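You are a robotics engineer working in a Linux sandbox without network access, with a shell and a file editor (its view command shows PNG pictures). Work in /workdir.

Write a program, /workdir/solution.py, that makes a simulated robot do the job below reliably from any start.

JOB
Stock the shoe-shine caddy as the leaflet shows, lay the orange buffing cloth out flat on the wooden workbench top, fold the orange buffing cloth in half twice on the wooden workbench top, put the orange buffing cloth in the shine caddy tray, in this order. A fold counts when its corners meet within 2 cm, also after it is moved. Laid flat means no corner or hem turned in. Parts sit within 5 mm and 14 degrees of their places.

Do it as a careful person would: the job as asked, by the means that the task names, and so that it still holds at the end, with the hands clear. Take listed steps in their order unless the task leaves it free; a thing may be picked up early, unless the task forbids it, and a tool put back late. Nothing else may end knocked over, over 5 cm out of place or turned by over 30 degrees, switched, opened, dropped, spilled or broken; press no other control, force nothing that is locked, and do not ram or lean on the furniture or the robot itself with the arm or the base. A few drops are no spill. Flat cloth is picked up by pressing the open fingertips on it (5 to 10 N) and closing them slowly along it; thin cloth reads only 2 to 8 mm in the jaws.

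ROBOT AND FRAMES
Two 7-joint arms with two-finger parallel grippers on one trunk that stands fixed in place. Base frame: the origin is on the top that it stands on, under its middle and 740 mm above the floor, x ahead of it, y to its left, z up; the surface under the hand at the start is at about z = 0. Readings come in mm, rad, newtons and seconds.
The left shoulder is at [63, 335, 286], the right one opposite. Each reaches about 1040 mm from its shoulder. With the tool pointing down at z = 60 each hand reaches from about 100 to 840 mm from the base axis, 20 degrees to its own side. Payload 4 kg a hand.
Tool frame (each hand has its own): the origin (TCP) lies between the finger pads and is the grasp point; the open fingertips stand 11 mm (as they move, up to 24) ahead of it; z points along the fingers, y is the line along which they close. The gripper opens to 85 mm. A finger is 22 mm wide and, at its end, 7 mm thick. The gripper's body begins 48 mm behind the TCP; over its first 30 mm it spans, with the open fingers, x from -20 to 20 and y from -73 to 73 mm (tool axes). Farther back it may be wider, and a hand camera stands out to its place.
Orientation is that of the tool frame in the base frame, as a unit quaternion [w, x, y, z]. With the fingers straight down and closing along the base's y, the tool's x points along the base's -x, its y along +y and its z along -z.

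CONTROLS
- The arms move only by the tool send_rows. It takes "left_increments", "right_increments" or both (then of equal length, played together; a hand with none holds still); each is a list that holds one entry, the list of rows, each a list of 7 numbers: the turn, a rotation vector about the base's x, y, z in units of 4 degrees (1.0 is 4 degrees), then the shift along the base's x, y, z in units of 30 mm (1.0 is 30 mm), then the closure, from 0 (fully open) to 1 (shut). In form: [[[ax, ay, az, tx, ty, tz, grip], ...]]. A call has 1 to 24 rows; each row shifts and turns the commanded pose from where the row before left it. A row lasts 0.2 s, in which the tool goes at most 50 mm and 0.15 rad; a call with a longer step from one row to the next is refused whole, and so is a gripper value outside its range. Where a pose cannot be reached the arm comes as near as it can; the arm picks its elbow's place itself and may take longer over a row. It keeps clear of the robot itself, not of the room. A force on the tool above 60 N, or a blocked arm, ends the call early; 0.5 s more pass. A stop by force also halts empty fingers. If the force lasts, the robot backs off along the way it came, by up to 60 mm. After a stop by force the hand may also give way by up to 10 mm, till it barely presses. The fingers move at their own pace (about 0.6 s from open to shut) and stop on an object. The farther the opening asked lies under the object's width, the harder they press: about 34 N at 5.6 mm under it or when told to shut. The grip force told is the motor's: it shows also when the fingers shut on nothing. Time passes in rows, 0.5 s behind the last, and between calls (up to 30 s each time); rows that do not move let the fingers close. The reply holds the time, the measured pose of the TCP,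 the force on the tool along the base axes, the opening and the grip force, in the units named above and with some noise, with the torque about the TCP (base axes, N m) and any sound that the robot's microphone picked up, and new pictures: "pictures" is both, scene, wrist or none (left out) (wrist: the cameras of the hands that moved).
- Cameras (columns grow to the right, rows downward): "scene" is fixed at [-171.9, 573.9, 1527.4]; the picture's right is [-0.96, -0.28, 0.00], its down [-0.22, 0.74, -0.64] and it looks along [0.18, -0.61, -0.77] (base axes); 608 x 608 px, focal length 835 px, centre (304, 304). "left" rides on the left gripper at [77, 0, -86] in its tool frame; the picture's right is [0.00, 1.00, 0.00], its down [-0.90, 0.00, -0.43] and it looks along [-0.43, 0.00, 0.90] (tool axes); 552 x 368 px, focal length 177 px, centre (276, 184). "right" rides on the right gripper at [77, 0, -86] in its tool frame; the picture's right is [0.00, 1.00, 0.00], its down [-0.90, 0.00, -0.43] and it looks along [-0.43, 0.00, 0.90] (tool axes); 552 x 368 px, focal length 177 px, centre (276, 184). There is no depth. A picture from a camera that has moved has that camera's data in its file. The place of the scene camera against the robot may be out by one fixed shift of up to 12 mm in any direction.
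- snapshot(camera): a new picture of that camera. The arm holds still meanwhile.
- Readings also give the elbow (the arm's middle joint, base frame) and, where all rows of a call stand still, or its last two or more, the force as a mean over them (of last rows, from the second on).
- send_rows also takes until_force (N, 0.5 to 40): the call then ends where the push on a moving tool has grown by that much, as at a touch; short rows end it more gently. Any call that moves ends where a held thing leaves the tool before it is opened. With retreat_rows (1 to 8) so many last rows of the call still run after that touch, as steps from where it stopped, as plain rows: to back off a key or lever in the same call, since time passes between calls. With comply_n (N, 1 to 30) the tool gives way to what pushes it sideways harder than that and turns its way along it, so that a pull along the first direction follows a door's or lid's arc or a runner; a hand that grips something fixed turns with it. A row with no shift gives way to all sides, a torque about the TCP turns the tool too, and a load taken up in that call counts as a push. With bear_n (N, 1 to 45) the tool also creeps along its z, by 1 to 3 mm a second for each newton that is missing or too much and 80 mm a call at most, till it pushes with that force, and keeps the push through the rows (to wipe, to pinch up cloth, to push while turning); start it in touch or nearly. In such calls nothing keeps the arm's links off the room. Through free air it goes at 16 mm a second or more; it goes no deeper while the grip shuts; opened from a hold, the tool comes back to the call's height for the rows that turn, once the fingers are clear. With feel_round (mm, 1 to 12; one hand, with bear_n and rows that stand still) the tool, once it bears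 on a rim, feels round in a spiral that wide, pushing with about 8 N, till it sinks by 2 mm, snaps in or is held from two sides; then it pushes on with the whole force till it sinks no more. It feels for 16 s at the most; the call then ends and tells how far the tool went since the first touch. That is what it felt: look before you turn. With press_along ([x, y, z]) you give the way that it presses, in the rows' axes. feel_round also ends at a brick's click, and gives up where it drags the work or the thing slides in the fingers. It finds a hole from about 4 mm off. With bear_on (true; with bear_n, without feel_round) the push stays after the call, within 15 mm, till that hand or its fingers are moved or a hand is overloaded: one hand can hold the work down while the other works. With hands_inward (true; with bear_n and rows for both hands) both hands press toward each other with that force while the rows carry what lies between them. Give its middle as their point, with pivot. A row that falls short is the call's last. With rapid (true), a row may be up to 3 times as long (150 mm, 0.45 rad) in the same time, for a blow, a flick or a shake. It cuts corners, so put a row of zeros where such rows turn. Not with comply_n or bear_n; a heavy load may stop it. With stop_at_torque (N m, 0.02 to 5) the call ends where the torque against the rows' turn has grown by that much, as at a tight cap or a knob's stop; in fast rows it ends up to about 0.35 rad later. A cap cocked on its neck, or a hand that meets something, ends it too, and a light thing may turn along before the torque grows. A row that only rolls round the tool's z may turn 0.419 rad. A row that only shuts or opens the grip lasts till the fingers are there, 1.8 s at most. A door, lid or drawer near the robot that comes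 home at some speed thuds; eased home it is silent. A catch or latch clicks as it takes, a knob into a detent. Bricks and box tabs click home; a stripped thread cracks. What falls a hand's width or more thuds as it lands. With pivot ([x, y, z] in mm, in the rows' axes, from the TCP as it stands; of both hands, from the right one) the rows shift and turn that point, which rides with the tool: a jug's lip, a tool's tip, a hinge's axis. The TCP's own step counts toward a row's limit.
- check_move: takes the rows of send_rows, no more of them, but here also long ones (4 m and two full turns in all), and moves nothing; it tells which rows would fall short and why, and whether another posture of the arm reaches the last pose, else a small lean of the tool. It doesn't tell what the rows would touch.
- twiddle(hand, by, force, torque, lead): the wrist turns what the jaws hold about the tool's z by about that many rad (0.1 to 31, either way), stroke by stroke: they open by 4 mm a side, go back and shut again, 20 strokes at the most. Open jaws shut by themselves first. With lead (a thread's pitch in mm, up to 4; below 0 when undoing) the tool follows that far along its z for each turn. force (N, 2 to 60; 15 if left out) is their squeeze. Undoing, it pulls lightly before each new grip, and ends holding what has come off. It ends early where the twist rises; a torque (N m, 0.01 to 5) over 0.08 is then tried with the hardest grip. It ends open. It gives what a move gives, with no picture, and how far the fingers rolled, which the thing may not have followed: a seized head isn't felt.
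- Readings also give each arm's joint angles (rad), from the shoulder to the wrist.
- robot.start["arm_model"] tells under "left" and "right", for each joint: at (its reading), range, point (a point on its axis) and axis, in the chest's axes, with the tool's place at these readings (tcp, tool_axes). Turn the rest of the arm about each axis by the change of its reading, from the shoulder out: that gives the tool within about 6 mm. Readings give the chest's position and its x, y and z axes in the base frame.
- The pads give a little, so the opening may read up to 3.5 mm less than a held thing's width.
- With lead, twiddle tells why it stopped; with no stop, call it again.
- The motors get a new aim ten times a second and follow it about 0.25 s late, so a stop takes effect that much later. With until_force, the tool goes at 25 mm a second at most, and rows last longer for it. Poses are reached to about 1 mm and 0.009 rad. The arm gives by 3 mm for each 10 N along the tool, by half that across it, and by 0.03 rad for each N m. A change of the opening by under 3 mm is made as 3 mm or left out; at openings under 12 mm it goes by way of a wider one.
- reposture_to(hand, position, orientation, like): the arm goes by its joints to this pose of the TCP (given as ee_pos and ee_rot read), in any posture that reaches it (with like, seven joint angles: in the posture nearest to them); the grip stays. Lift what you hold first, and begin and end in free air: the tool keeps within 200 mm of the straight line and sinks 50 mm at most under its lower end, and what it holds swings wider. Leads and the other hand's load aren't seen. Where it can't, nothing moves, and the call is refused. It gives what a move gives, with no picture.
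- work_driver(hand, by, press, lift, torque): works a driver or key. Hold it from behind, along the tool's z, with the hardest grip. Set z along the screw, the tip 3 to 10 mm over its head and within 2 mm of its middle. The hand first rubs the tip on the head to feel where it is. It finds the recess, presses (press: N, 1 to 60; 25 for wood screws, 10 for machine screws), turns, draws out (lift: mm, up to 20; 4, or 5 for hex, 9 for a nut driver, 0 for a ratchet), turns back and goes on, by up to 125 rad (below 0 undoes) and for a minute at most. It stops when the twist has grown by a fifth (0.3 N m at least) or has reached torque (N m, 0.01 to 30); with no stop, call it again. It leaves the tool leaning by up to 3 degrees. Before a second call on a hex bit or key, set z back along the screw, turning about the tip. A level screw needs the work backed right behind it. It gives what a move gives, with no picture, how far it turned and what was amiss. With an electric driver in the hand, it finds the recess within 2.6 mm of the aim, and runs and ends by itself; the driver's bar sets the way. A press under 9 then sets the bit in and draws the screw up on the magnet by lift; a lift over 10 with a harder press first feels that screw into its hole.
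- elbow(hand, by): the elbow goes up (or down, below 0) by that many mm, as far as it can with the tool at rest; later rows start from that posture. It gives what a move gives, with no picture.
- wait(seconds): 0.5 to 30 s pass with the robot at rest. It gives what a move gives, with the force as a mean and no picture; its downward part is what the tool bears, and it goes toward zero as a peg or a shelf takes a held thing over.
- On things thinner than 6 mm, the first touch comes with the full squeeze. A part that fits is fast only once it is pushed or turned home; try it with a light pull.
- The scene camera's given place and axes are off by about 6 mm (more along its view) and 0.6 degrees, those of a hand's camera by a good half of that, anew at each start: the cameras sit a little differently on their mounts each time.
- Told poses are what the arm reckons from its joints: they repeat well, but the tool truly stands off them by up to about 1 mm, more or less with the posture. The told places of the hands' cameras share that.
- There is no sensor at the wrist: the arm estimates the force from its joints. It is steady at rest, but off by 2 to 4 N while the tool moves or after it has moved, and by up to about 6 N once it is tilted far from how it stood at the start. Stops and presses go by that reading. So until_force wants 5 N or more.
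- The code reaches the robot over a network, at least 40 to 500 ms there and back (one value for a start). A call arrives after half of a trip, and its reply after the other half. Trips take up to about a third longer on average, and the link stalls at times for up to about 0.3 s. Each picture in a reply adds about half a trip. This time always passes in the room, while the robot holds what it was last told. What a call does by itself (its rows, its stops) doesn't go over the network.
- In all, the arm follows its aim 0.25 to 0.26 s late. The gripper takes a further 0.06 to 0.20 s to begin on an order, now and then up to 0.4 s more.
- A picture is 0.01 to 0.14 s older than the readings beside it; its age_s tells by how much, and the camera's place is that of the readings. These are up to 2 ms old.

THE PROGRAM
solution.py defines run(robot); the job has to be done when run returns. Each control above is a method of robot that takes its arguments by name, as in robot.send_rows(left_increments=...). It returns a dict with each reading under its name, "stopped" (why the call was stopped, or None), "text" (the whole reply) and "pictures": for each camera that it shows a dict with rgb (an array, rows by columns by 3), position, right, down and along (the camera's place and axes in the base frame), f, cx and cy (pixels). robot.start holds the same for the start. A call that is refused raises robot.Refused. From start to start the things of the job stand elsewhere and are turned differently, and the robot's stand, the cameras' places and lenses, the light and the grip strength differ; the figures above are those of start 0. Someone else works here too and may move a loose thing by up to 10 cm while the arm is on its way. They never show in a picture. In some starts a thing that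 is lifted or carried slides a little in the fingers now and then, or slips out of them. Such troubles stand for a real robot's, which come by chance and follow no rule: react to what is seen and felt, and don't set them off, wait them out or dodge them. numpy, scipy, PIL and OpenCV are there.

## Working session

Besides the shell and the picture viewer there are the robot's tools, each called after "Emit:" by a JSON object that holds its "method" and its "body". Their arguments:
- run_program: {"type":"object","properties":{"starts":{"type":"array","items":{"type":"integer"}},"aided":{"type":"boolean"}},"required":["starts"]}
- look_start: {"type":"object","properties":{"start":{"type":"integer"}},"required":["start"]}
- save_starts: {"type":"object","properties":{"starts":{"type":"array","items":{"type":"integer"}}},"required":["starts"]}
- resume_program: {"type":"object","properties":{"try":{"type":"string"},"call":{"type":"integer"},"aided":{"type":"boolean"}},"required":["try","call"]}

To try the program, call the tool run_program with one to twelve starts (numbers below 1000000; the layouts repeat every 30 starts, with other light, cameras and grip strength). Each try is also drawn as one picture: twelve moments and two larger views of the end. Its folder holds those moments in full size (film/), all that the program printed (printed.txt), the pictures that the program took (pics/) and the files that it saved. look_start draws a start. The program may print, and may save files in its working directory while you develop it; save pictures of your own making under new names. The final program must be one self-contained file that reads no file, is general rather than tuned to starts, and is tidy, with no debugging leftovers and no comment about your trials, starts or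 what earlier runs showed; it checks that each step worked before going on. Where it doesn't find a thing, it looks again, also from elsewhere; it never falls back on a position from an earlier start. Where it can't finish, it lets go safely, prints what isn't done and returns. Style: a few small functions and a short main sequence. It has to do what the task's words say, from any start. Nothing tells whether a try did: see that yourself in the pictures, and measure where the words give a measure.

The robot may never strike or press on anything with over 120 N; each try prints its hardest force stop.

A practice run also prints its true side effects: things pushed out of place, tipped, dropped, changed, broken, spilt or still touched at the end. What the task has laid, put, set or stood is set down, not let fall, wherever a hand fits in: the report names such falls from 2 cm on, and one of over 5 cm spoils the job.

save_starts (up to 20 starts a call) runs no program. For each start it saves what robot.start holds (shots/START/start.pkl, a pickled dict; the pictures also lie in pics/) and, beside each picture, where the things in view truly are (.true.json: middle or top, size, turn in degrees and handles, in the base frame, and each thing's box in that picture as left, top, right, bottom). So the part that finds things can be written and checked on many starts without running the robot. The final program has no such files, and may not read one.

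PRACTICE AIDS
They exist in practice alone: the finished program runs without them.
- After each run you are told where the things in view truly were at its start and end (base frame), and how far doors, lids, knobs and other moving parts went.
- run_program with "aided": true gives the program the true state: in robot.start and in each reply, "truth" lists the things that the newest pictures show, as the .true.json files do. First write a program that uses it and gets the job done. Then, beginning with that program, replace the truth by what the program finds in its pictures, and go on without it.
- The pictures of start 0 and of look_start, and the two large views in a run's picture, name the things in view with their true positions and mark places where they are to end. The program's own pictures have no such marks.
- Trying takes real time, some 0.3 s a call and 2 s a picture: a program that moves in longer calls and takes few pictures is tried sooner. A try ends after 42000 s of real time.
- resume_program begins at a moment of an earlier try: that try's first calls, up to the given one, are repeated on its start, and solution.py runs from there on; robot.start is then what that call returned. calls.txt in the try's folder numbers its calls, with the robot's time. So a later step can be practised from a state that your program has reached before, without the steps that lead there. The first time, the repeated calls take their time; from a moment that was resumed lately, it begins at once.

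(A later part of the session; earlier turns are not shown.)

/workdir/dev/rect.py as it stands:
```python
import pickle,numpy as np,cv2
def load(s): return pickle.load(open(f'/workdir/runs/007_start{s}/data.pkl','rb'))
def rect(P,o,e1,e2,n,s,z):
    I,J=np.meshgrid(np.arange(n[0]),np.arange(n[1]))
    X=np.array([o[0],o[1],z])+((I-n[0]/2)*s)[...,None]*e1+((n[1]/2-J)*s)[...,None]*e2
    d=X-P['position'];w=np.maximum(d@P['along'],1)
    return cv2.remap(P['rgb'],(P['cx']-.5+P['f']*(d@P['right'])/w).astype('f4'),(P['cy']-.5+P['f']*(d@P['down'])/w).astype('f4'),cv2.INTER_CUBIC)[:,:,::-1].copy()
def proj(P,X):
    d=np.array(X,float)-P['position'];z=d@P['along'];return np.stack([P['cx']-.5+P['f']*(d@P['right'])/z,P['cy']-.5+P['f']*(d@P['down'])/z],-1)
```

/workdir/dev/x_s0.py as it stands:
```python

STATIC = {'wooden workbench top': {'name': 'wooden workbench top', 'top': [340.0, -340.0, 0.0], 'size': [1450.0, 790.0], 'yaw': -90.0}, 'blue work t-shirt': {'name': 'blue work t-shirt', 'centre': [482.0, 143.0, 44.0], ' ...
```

View /workdir/view/a.jpg

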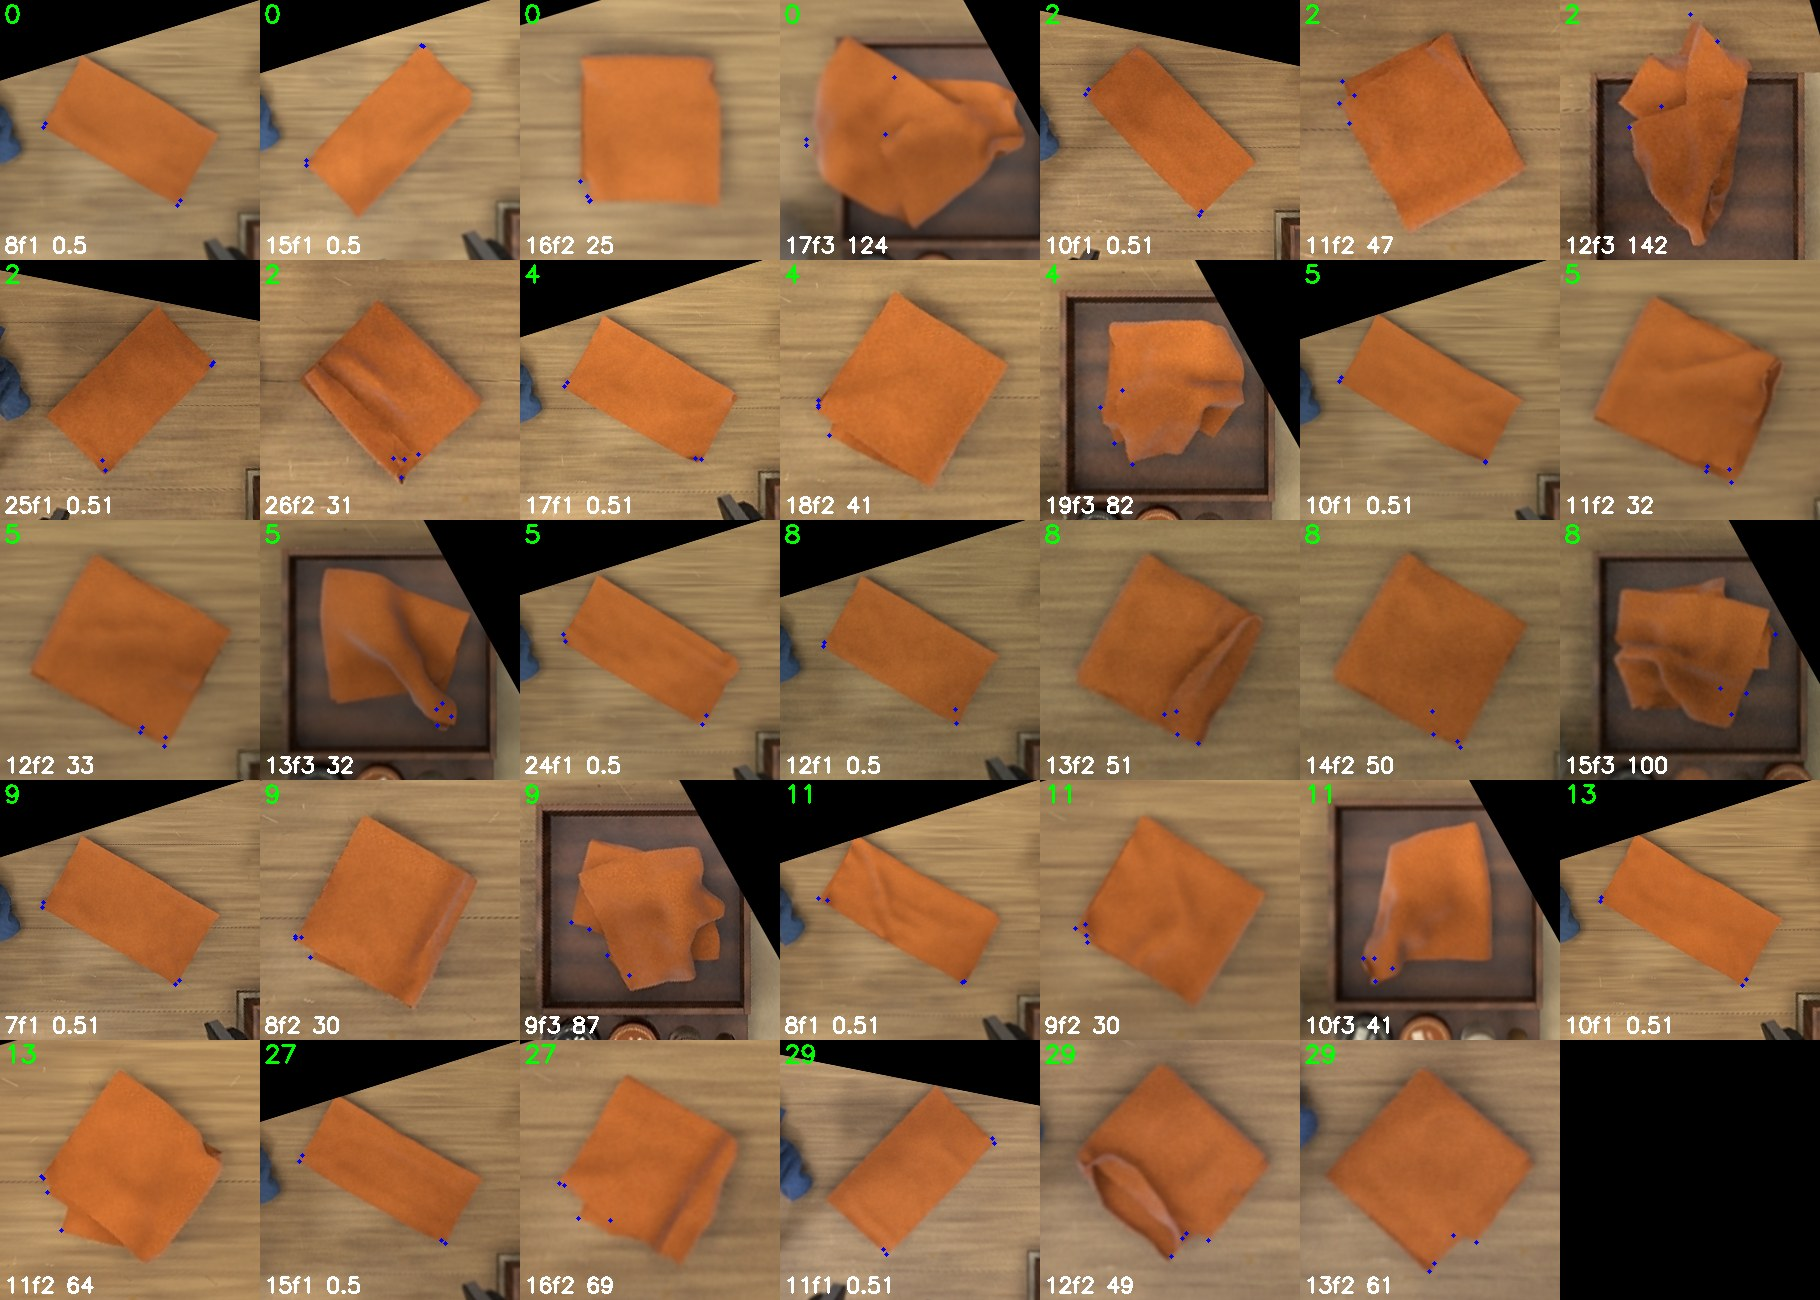

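```bash
cd /workdir; grep -h " f2 \| f3 " runs/045_start{5,8,29,11}/log.txt | sed 's/share.*| //' | cut -c1-150; python3 dev/a42.py 045 f3 carry,hang,laid 5 11; python3 - <<'EOF'
import json,glob
for f in glob.glob('/workdir/shots/1/pics/*scene*.true.json'):
    t=json.load(open(f)); t=t if isinstance(t,list) else t['things']
    print([x for x in t if 'cloth' in x['name']])
EOF
cd dev; python3 - <<'EOF'
from lib import *
rows=[]
for s in (5,8,29):
    D=pickle.load(open(f'/workdir/runs/045_start{s}/data.pkl','rb'))[0]
    i=[i for i,r in enumerate(D) if r['tag']=='carry' and r['stage']=='f2'][0]
    R=[x for x in D[i:i+14] if x['views'] and x['tag'] in('carry','hang','laid','p2') and x.get('stage','f2')=='f2'][:4]
    ims=[np.ascontiguousarray(r['views'][0][0]['rgb'][40:330,76:476,::-1]) for r in R]; ims+=[0*ims[0]]*(4-len(ims)); rows.append(np.hstack(ims))
cv2.imwrite('/workdir/view/a.jpg',np.vstack(rows),[1,90])
EOF
```

```text
11 f2 t1068 open 0.28 top 24 [[-120, 63, 1], [-122, 68, 4], [-152, 66, 1], [-143, 54, 13]] spread 32
12 f2 t1113 open 0.29 top 16 [[-136, 66, 1], [-136, 71, 3], [-168, 71, 1], [-164, 62, 5]] spread 33
13 f3 t1180 open 0.22 top 62 [[17, 0, 37], [17, -9, 34], [31, -20, 37], [34, -2, 60]] spread 32
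13 f2 t1410 open 0.27 top 28 [[-106, 80, 5], [-131, 77, 15], [-82, 68, 27], [-92, 59, 1]] spread 51
14 f2 t1457 open 0.29 top 15 [[-116, 81, 5], [-148, 78, 7], [-142, 74, 6], [-102, 60, 1]] spread 50
15 f3 t1524 open 0.23 top 60 [[-116, 42, 22], [-148, -22, 26], [-100, 65, 19], [-88, 37, 19]] spread 100
12 f2 t1031 open 0.28 top 36 [[-110, -71, 28], [-103, -72, 1], [-91, -94, 1], [-133, -77, 21]] spread 49
13 f2 t1088 open 0.31 top 22 [[-154, -79, 9], [-117, -73, 1], [-104, -97, 1], [-163, -81, 11]] spread 61
9 f2 t803 open 0.27 top 25 [[-129, -76, 1], [-121, -67, 23], [-109, -83, 1], [-114, -77, 1]] spread 30
10 f3 t854 open 0.2 top 61 [[46, 13, 36], [29, -5, 60], [38, -14, 21], [24, 16, 37]] spread 41
== 5 1152 gaps [6.9] [6.9] sides [147, 173, 149, 170] corner
  pre  11,-25,1 44,-23,1 13,-30,3 37,-15,5 | tips 0,0,17 | id [0 2 1 3]
  carr 18,-8,24 21,-31,29 20,-11,24 20,-11,58
  hang 19,1,7 34,-18,10 23,-1,7 23,-1,41
  laid 19,0,39 35,-18,42 23,-1,39 23,-1,72
  f3   17,1,37 31,-20,37 17,-9,34 34,-2,60
== 11 830 gaps [7.6] [7.2] sides [145, 159, 149, 155] corner
  pre  39,-30,1 40,-9,1 35,-15,1 28,-24,23 | tips 0,0,17 | id [0 2 3 1]
  carr 30,-21,53 30,-20,27 17,-8,44 -1,-3,48
  hang 35,-5,35 35,0,10 18,2,27 1,-2,31
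  laid 29,2,72 34,3,46 13,7,60 -4,3,62
  f3   46,12,36 38,-15,21 24,15,37 29,-7,60
[{'name': 'orange buffing cloth', 'centre': [244.0, -180.0, 19.0], 'corners': [[337.0, -205.0, 13.0], [268.0, -67.0, 2.0], [143.0, -215.0, 11.0], [215.0, -240.0, 12.0]], 'top_z': 70.0, 'own_corners': [[196.0, -141.0, 1.0], [143.0, -215.0, 11.0], [290.0, -169.0, 1.0], [268.0, -67.0, 2.0]], 'lies_open': 0.23, 'box': [218, 270, 283, 308]}]
```

View /workdir/view/a.jpg

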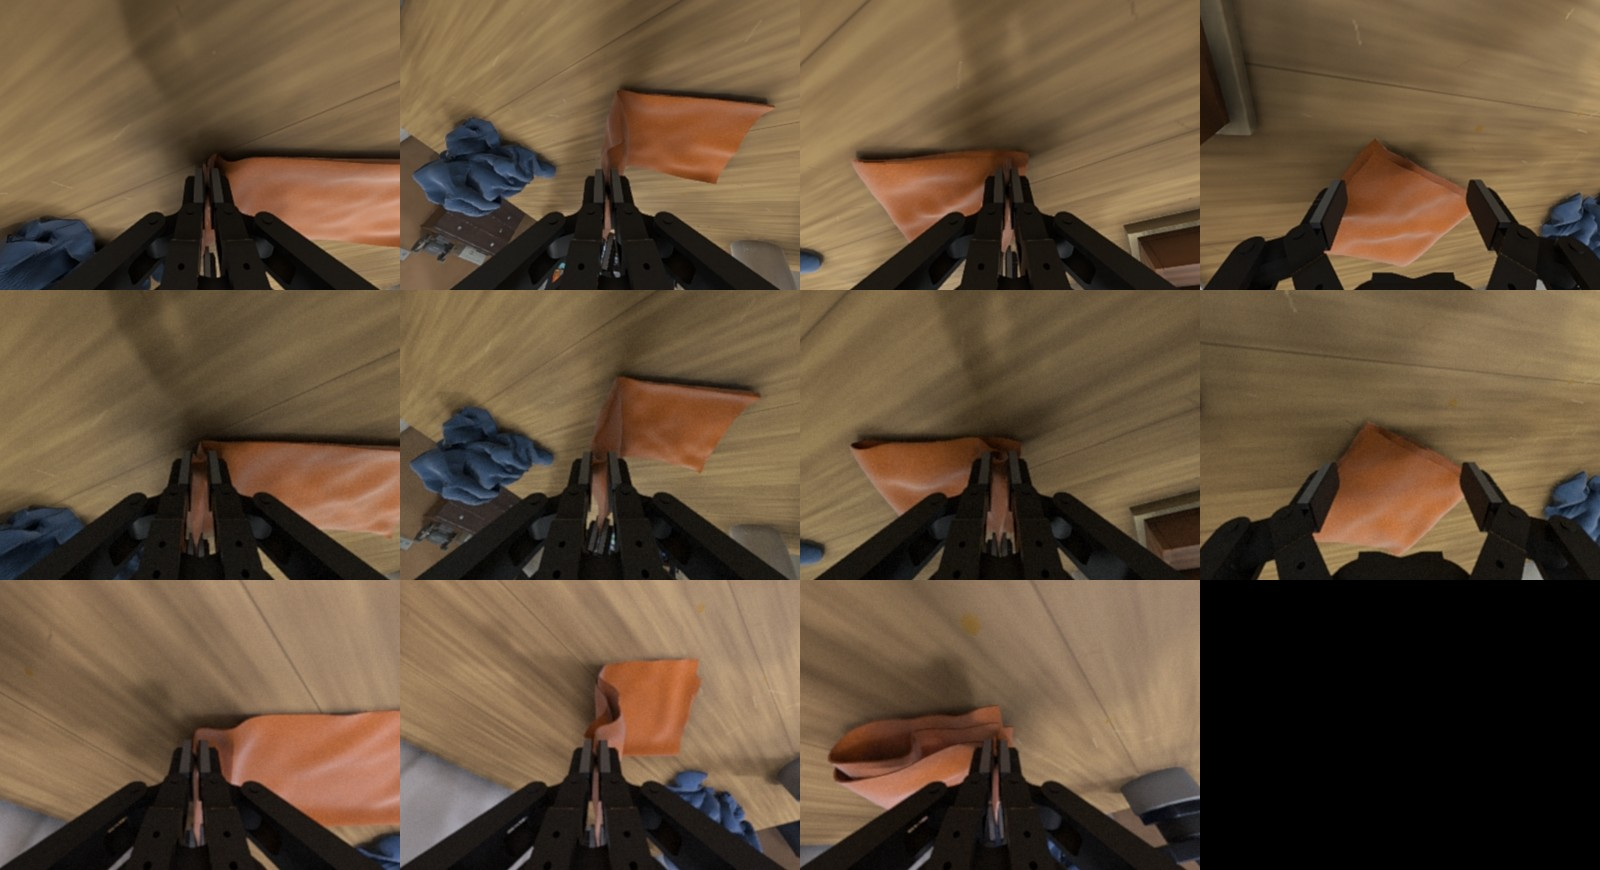

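```bash
cd /workdir; cat dev/x_res.py | head -30; grep -n "f1 t" -A3 runs/045_start9/moves.txt | cut -c1-200 | head; grep -n "746\.\|745\." runs/045_start9/calls.txt | head -5; head -3 runs/045_start9/calls.txt | cut -c1-200; sed -n 1,40p dev/mock.py | cut -c1-220
```

```text
def resumed(robot):
    spy = Spy(robot); spy.T = {**STATIC, **spy.T}
    if 'arm_model' not in spy.start: log(list(spy.start))
    hands = [Hand(spy, s) for s in ('left', 'right')]
    return spy, hands, TrueBench(spy, hands)
def corners(spy, hand):
    V = hand.look(); return np.array(spy.T['orange buffing cloth']['own_corners'], float), V
def crop(V, p, k=2.5, n=220):
    m = V.project(p); return cv2.warpAffine(V.rgb, np.array([[k, 0, n / 2 - k * m[0]], [0, k, n / 2 - k * m[1]]]), (n, n), flags=cv2.INTER_CUBIC)[:, :, ::-1]
368:# 7 f1 t746 share 0.49 sides [155, 295, 157, 292] blunt [2, 1, 2, 2] rag 3 | open 0.51 top 17 [[-142, -145, 6], [-141, 148, 9], [-132, 150, 1], [-131, -147, 1]] spread [12, 12]
369-323 750.0 swing<get_ready repo   r[509.9, -255.3, 330.9] F[2, -3, -1] g40.5 q[-0.2, 0.5, -0.1, 1.2, -0.4, 1.6, -0.4]
370-324 755.6 swing<get_ready repo   l[392.3, -178.7, 333.5] F[0, 0, 0] g40.5 q[1.1, 0.6, 0.1, 1.0, 0.1, 1.4, 2.6]
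371-325 755.6 can_move<get_ready chec  
321:321 746.5 s reposture_to
322:322 746.7 s snapshot
710:710 1746.3 s send_rows
1 1.2 s send_rows
2 6.2 s reposture_to
3 7.0 s send_rows
# smoke test: kinematic robot, pictures = stored picture warped over the bench plane
import sys,os,pickle,runpy,time,numpy as np,cv2
from scipy.spatial.transform import Rotation as Rot
sys.path.insert(0,'/workdir/dev');from rect import load
class Mock:
    class Refused(Exception):pass
    def __init__(s,n):
        s.start=pickle.load(open(f'/workdir/shots/{n}/start.pkl','rb'));s.D,s.T=load(n);s.start['truth']=list(s.T.values());s.S=dict(s.start);s.n=0
        s.cam={}
        for h in('left','right'):
            P=s.start['pictures'][h];R=s.rot(h);s.cam[h]={k:R.T@(P[k]-(np.array(s.S[h+'_ee_pos']) if k=='position' else 0)) for k in('position','right','down','along')}
    def rot(s,h): return Rot.from_quat(np.roll(s.S[h+'_ee_rot'],-1)).as_matrix()
    def rep(s): s.n+=1;s.S['time_s']=s.n;s.S['text']='';s.S['stopped']=None;return dict(s.S)
    def send_rows(s,**k):
        for h in('left','right'):
            if h+'_increments' not in k: continue
            rows=k[h+'_increments'][0];assert 1<=len(rows)<=24
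            import json;json.dumps(k)
            for r in rows:
                r=np.array(r);assert np.linalg.norm(r[3:6])*30<=50*(3 if k.get('rapid') else 1) and np.radians(np.linalg.norm(r[:3])*4)<=.15*(3 if k.get('rapid') else 1) and 0<=r[6]<=1,r
                s.S[h+'_ee_pos']=list(s.S[h+'_ee_pos']+r[3:6]*30);s.S[h+'_ee_rot']=list(np.roll(Rot.from_matrix(Rot.from_rotvec(np.radians(r[:3]*4)).as_matrix()@s.rot(h)).as_quat(),1))
                s.S[h+'_finger_gap']=max(85*(1-r[6]),float(os.environ.get('GAP',3)))
        return s.rep()
    def reposture_to(s,hand,position,orientation,like):
        import json;json.dumps([position,orientation,like])
        s.S[hand+'_ee_pos']=position;s.S[hand+'_ee_rot']=orientation;return s.rep()
    def elbow(s,hand,by): return s.rep()
    def wait(s,seconds): return s.rep()
    def check_move(s,**k): return {'text':'','stopped':None}
    def snapshot(s,camera):
        R=s.rot(camera);P=dict(s.start['pictures'][camera])
        for k,v in s.cam[camera].items(): P[k]=R@v+(np.array(s.S[camera+'_ee_pos']) if k=='position' else 0)
        d=min((d for d in s.D if d['side']==camera),key=lambda d:np.linalg.norm(d['pic']['position']-P['position']))['pic']
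        I,J=np.meshgrid(np.arange(552),np.arange(368));ray=((I-275.5)/P['f'])[...,None]*P['right']+((J-183.5)/P['f'])[...,None]*P['down']+P['along']
        X=P['position']+ray*(-P['position'][2]/np.minimum(ray[...,2:],-1e-3))-d['position'];w=np.maximum(X@d['along'],1)
        P['rgb']=cv2.remap(d['rgb'],(275.5+d['f']*(X@d['right'])/w).astype('f4'),(183.5+d['f']*(X@d['down'])/w).astype('f4'),1,borderMode=cv2.BORDER_REPLICATE)
        return {'pictures':{camera:P},'text':'taken','stopped':None,'truth':list(s.T.values())}
os.makedirs('/tmp/mock',exist_ok=True);os.chdir('/tmp/mock');t=time.time()
m=Mock(int(sys.argv[1]));runpy.run_path('/workdir/solution.py')['run'](m);print('calls',m.n,'cpu',round(time.time()-t))
```

```bash
cd /workdir && sed -n '1,/^stocked/p' runs/045_start8/log.txt | cut -c1-170 | head -70; echo; grep -n -B3 -A3 "STOP" runs/045_start27/moves.txt | grep -v until_force | grep -B3 -A3 STOP | cut -c1-200 | head -30
```

```text
parts 77 ('bla', [0.2, 0.9, -0.5], 2, 0) ('tan', [0.3, 0.9, -0.9], 1, 0) ('bot', [-0.8, 1.9, 0.4], 4, 0) ('dau', [-1.1, 2.9, 4.6], 94, 86) 
close 98 ('bla', [0.0, -0.0, 1.0], 1, 0) ('tan', [-0.7, 0.8, 1.1], 1, 0) ('bot', [4.8, 0.4, -1.4], 8, 0) 
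 plan 107 [60, 30] 2 take z [0.3, 0.4, -0.9] give z [0.4, 0.3, -0.9] y [-0.6, 0.8, 0.0] high 98
near 107 ('bla', [0.4, 0.2, 0.7], 0, 0) ('bla', [0.1, 0.1, 0.9], 0, 0) [99.1]
held 118 ('bla', [-0.1, 0.3, 1.0], 0, 0) ('bla', [0.5, 0.8, 0.3], 0, 0) [87.9]
  down 123 [0.5, -0.5, -0.4]
close 143 ('bla', [0.0, -0.3, 0.7], 1, 0) 
close 165 ('tan', [-0.2, -0.1, 1.5], 1, 0) ('bot', [-0.3, -0.0, 0.7], 1, 0) 
 plan 174 [60, 18] 4.5 take z [0.2, 0.2, -1.0] give z [0.2, 0.2, -1.0] y [-0.6, 0.8, 0.0] high 163
near 174 ('tan', [0.0, -0.1, 0.5], 1, 0) ('tan', [-0.1, -0.1, 0.8], 0, 0) [94.9]
  ! 185.2 stopped in row 15 (right hand): the held thing left the tool; the commanded pose is now the measured one
close 206 ('bot', [-0.2, -0.4, 1.1], 1, 0) ('dau', [-321.8, -134.6, 11.6], 89, 86) 
parts 222 ('bot', [-1.0, 1.9, -0.1], 5, 0) ('dau', [-1.0, 2.6, 4.4], 94, 86) 
parts 240 ('tan', [119.1, 409.1, -30.7], 15, 19) ('bot', [-0.1, 0.1, -0.6], 2, 0) 
close 258 
parts 276 ('bot', [-0.9, 2.0, -0.3], 4, 0) ('dau', [-1.1, 2.9, 5.1], 94, 86) 
parts 295 ('tan', [116.8, 409.0, -32.2], 19, 19) ('bot', [-0.4, -0.6, -0.7], 3, 0) ('dau', [-160.2, 379.2, 32.7], 85, 86) 
close 318 
^^^^^^^^^^^^^^^^
  File "solution.py", line 954, in stock
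    part, views = locate(hand, bench, kind)
                  ~~~~~~^^^^^^^^^^^^^^^^^^^
  File "solution.py", line 838, in locate
    raise Unfinished(f'the {kind.name} is not to be seen')
<run_path>.Unfinished: the tan tin is not to be seen

parts 336 ('bot', [-0.6, 1.7, 1.0], 4, 0) ('dau', [-1.3, 2.9, 5.0], 94, 86) 
parts 356 ('tan', [118.5, 411.8, -32.8], 17, 19) ('bot', [-0.3, -0.5, -0.3], 3, 0) ('dau', [-154.3, 399.1, -2.4], 102, 86) 
close 375 ('tan', [2.3, -4.4, -3.0], 27, 19) ('bot', [-0.2, 0.2, 0.2], 1, 0) 
 plan 382 [60, 0] 16 take z [0.0, 0.0, -1.0] give z [0.0, 0.0, -1.0] y [-1.0, 0.2, 0.0] high 139
near 382 ('bot', [-0.1, 0.8, -0.2], 1, 0) ('bot', [-0.2, 0.2, 0.3], 1, 0) [76.3]
held 393 ('bot', [0.2, 0.2, 0.5], 1, 0) ('bot', [0.4, 1.7, -2.5], 0, 0) [84.1]
  down 399 [-0.3, 0.1, 0.3]
close 419 ('tan', [0.4, 0.6, 1.5], 2, 0) ('bot', [-0.2, 0.3, 0.9], 1, 0) 
  ! refused reposture_to it found no way there; nothing moved
  ! 423.4 right hand would fall short: row 2 (row 2: the arm would meet the robot's body; short by 40.0 mm and 0.576 rad; no clear posture reaches the last pose from here
  ! refused reposture_to it found no way there; nothing moved
  ! 426.2 right hand would fall short: row 1 (row 1: the arm would meet the robot's body; short by 49.0 mm and 0.175 rad; no clear posture reaches the last pose from here
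close 426 
parts 441 ('dau', [-0.9, 2.8, 3.8], 94, 86) 
close 456 ('dau', [-0.4, 0.8, 1.8], 87, 86) 
 plan 461 [90, -75] 5 take z [0.0, 0.2, -1.0] give z [-0.7, 0.6, -0.3] y [0.6, 0.8, 0.0] high 136
near 461 ('dau', [-0.1, 1.1, -0.9], 85, 86) ('dau', [-0.3, 0.8, 1.5], 88, 86) [77.6]
held 475 ('dau', [1.6, -1.0, -0.1], 0, 1) ('dau', [1.5, -0.9, 0.1], 1, 1) [97.1]
close 503 ('tan', [0.1, 0.0, 0.9], 1, 0) 
parts 517 ('dau', [440.3, 227.7, -69.6], 100, 0) 
  ! 529.3 stopped in row 4 (right hand): the force on the tool passed its limit at 60 N (the readings are from after the stop); the commanded pose is now the measured one
  ! 538.6 stopped in row 4 (right hand): the force on the tool passed its limit at 91 N (the readings are from after the stop); the commanded pose is now the measured one
close 539 
parts 554 ('tan', [4.0, -23.0, 4.1], 48, 0) ('dau', [17.9, 221.0, -84.1], 100, 0) 
  ! refused reposture_to it found no way there; nothing moved
  ! 560.1 right hand would fall short: row 1 (row 1: the arm would meet the robot's body; short by 27.0 mm and 0.087 rad; no clear posture reaches the last pose from here
  ! 560.1 right hand would fall short: row 4 (row 4: the arm would meet the robot's body; short by 183.0 mm and 0.0 rad; no clear posture reaches the last pose from here)
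  ! refused reposture_to it found no way there; nothing moved
  ! 563.3 right hand would fall short: row 2 (row 2: the arm would meet the robot's body; short by 18.0 mm and 0.14 rad; no clear posture reaches the last pose from here;
close 563 
^^^^^^^^^^^^^^^^^
  File "solution.py", line 954, in stock
    part, views = locate(hand, bench, kind)
                  ~~~~~~^^^^^^^^^^^^^^^^^^^
  File "solution.py", line 838, in locate
    raise Unfinished(f'the {kind.name} is not to be seen')
<run_path>.Unfinished: the dauber is not to be seen

stocked 563.3

67-62 126.8 pick_up<stock send   r[-6.1, -743.9, 45.6] F[0, -1, -1] g53.6 q[-2.0, 1.0, -0.4, 1.4, 0.2, 1.3, 2.7]
68-#   ! 131.1 stopped in row 16 (right hand): the held thing left the tool; the commanded pose is now the measured one
69:63 131.1 stock<run send  STOP r[29.7, -466.8, 85.5] F[0, 1, 2] g29.1 q[-2.4, 0.5, -0.4, 2.4, 0.0, 0.7, 2.7]
70-64 133.1 stock<run send   r[29.7, -466.8, 85.3] F[0, 0, 2] g58.9 q[-2.4, 0.5, -0.4, 2.4, 0.0, 0.7, 2.7]
71-65 135.0 stock<run send   r[29.5, -466.3, 155.8] F[-1, -1, 2] g58.9 q[-2.5, 0.3, -0.5, 2.3, -0.1, 1.0, 2.8]
72-66 136.6 travel<look_from send   r[29.8, -466.4, 309.3] F[0, 0, 1] g84.8 q[-2.5, -0.0, -0.4, 2.0, -0.2, 1.6, 2.9]
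--
147-134 271.2 can_move<travel chec  
148-135 277.4 travel<look_from send   r[499.7, -548.8, 294.9] F[-2, -1, -1] g84.8 q[-0.3, 0.6, 0.5, 1.1, -0.3, 1.7, -0.5]
149-#   ! 280.3 stopped in row 10 (right hand): the force on the tool passed its limit at 78 N (the readings are from after the stop); the commanded pose is now the measured one
150:136 280.3 travel<look_from send  STOP r[504.2, -555.3, 208.5] F[-2, 0, -2] g84.8 q[-0.1, 0.7, 0.6, 1.3, -0.4, 1.4, -1.2]
151-137 280.3 look<look_from snap {'camera': 'right'} 
152-# close 280 
153-# ^^^^^^^^^^^^^^
--
335-#   down 580 [0.8, -0.2, 19.0]
336-#   ! 585.6 the right tool went since the first touch: [-0.9, -1.7, -9.9]
337-#   ! 585.6 stopped in row 2 (right hand): it sank and bears again, or is held from two sides; the commanded pose is now the measured one
338:288 585.6 seat<stock send {'bear_n': 7, 'feel_round': 4} STOP r[35.5, -624.1, 100.0] F[-1, -1, -1] g27.5 q[-1.4, 0.3, 0.3, 2.3, -0.2, 0.5, 0.9]
339-#   felt 586 [-0.3, -2.4, 9.1]
340-289 587.5 stock<run send   r[35.6, -624.2, 100.0] F[-1, -1, -1] g33.3 q[-1.4, 0.3, 0.3, 2.3, -0.2, 0.5, 0.9]
341-290 589.5 stock<run send   r[35.8, -623.4, 170.6] F[-1, -2, -2] g33.3 q[-1.3, 0.2, 0.4, 2.2, -0.1, 0.8, 0.7]
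--
810-711 1774.3 press_on<pinch_up send {'bear_n': 8}  l[372.5, -73.6, 22.9] F[1, 2, 8] g48.0 q[0.9, 0.8, -0.0, 1.6, 0.0, 0.7, -0.1] r[375.3, -293.1, 23.1] F[-1, -3, 7] g48.0 q[0.1, 0.6, 0.0, 2.3, -0.0,
811-712 1778.1 pinch_up<lay_down send {'bear_n': 8}  l[373.0, -75.8, 25.6] F[2, -1, 7] g2.4 q[0.9, 0.8, -0.0, 1.6, 0.0, 0.7, -0.1] r[376.0, -292.5, 26.2] F[-2, -1, 8] g0.0 q[0.1, 0.6, 0.0, 2.3, -0.0, 
812-#   ! 1779.3 stopped in row 2 (right hand): the held thing left the tool; the commanded pose is now the measured one
813:713 1779.3 pinch_up<lay_down send  STOP l[372.4, -70.1, 39.3] F[1, 0, -1] g2.4 q[0.9, 0.8, -0.0, 1.6, 0.0, 0.7, -0.1] r[373.3, -292.8, 40.7] F[-1, 0, -1] g0.0 q[0.1, 0.5, 0.0, 2.3, -0.0, 0.3, -2.6
814-#   carry t1779 rl lane [-330, 170] -90 m 133 s 0.0 False gaps [0.0, 2.4]
815-714 1779.3 look<note snap {'camera': 'right'} 
816-715 1779.3 look<note snap {'camera': 'right'} 
```

```bash
cd /workdir; sed -n '/^def depth_in/,/^def plate_of/p' dev/p3_find.py; cp dev/p5_cloth.py dev/old_p5g.py; grep -n "arm_model" dev/x_s0.py dev/e7.py | cut -c1-200 | head
```

```text
def depth_in(cells):
    """How far each cell of the plan lies inside these cells; below zero outside them."""
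    return (ndimage.distance_transform_edt(cells) - ndimage.distance_transform_edt(~cells)).astype(np.float32) * PLAN.cell


class Heap:
    """Something soft that lies on the bench, known by the cells that it covers. It narrows toward its top."""

    def __init__(self, cells):
        self.nearness = 999 + depth_in(cells)

    def distance(self, points):
        narrower = np.interp(points[..., 2], [35, 45, 150], [-18, 0, 60])
        return np.maximum(999 - PLAN.at(self.nearness, points) + narrower, points[..., 2] - 150)


def plate_of(leaflet):
dev/e7.py:4:    if 'arm_model' not in spy.start: log(list(spy.start))
```

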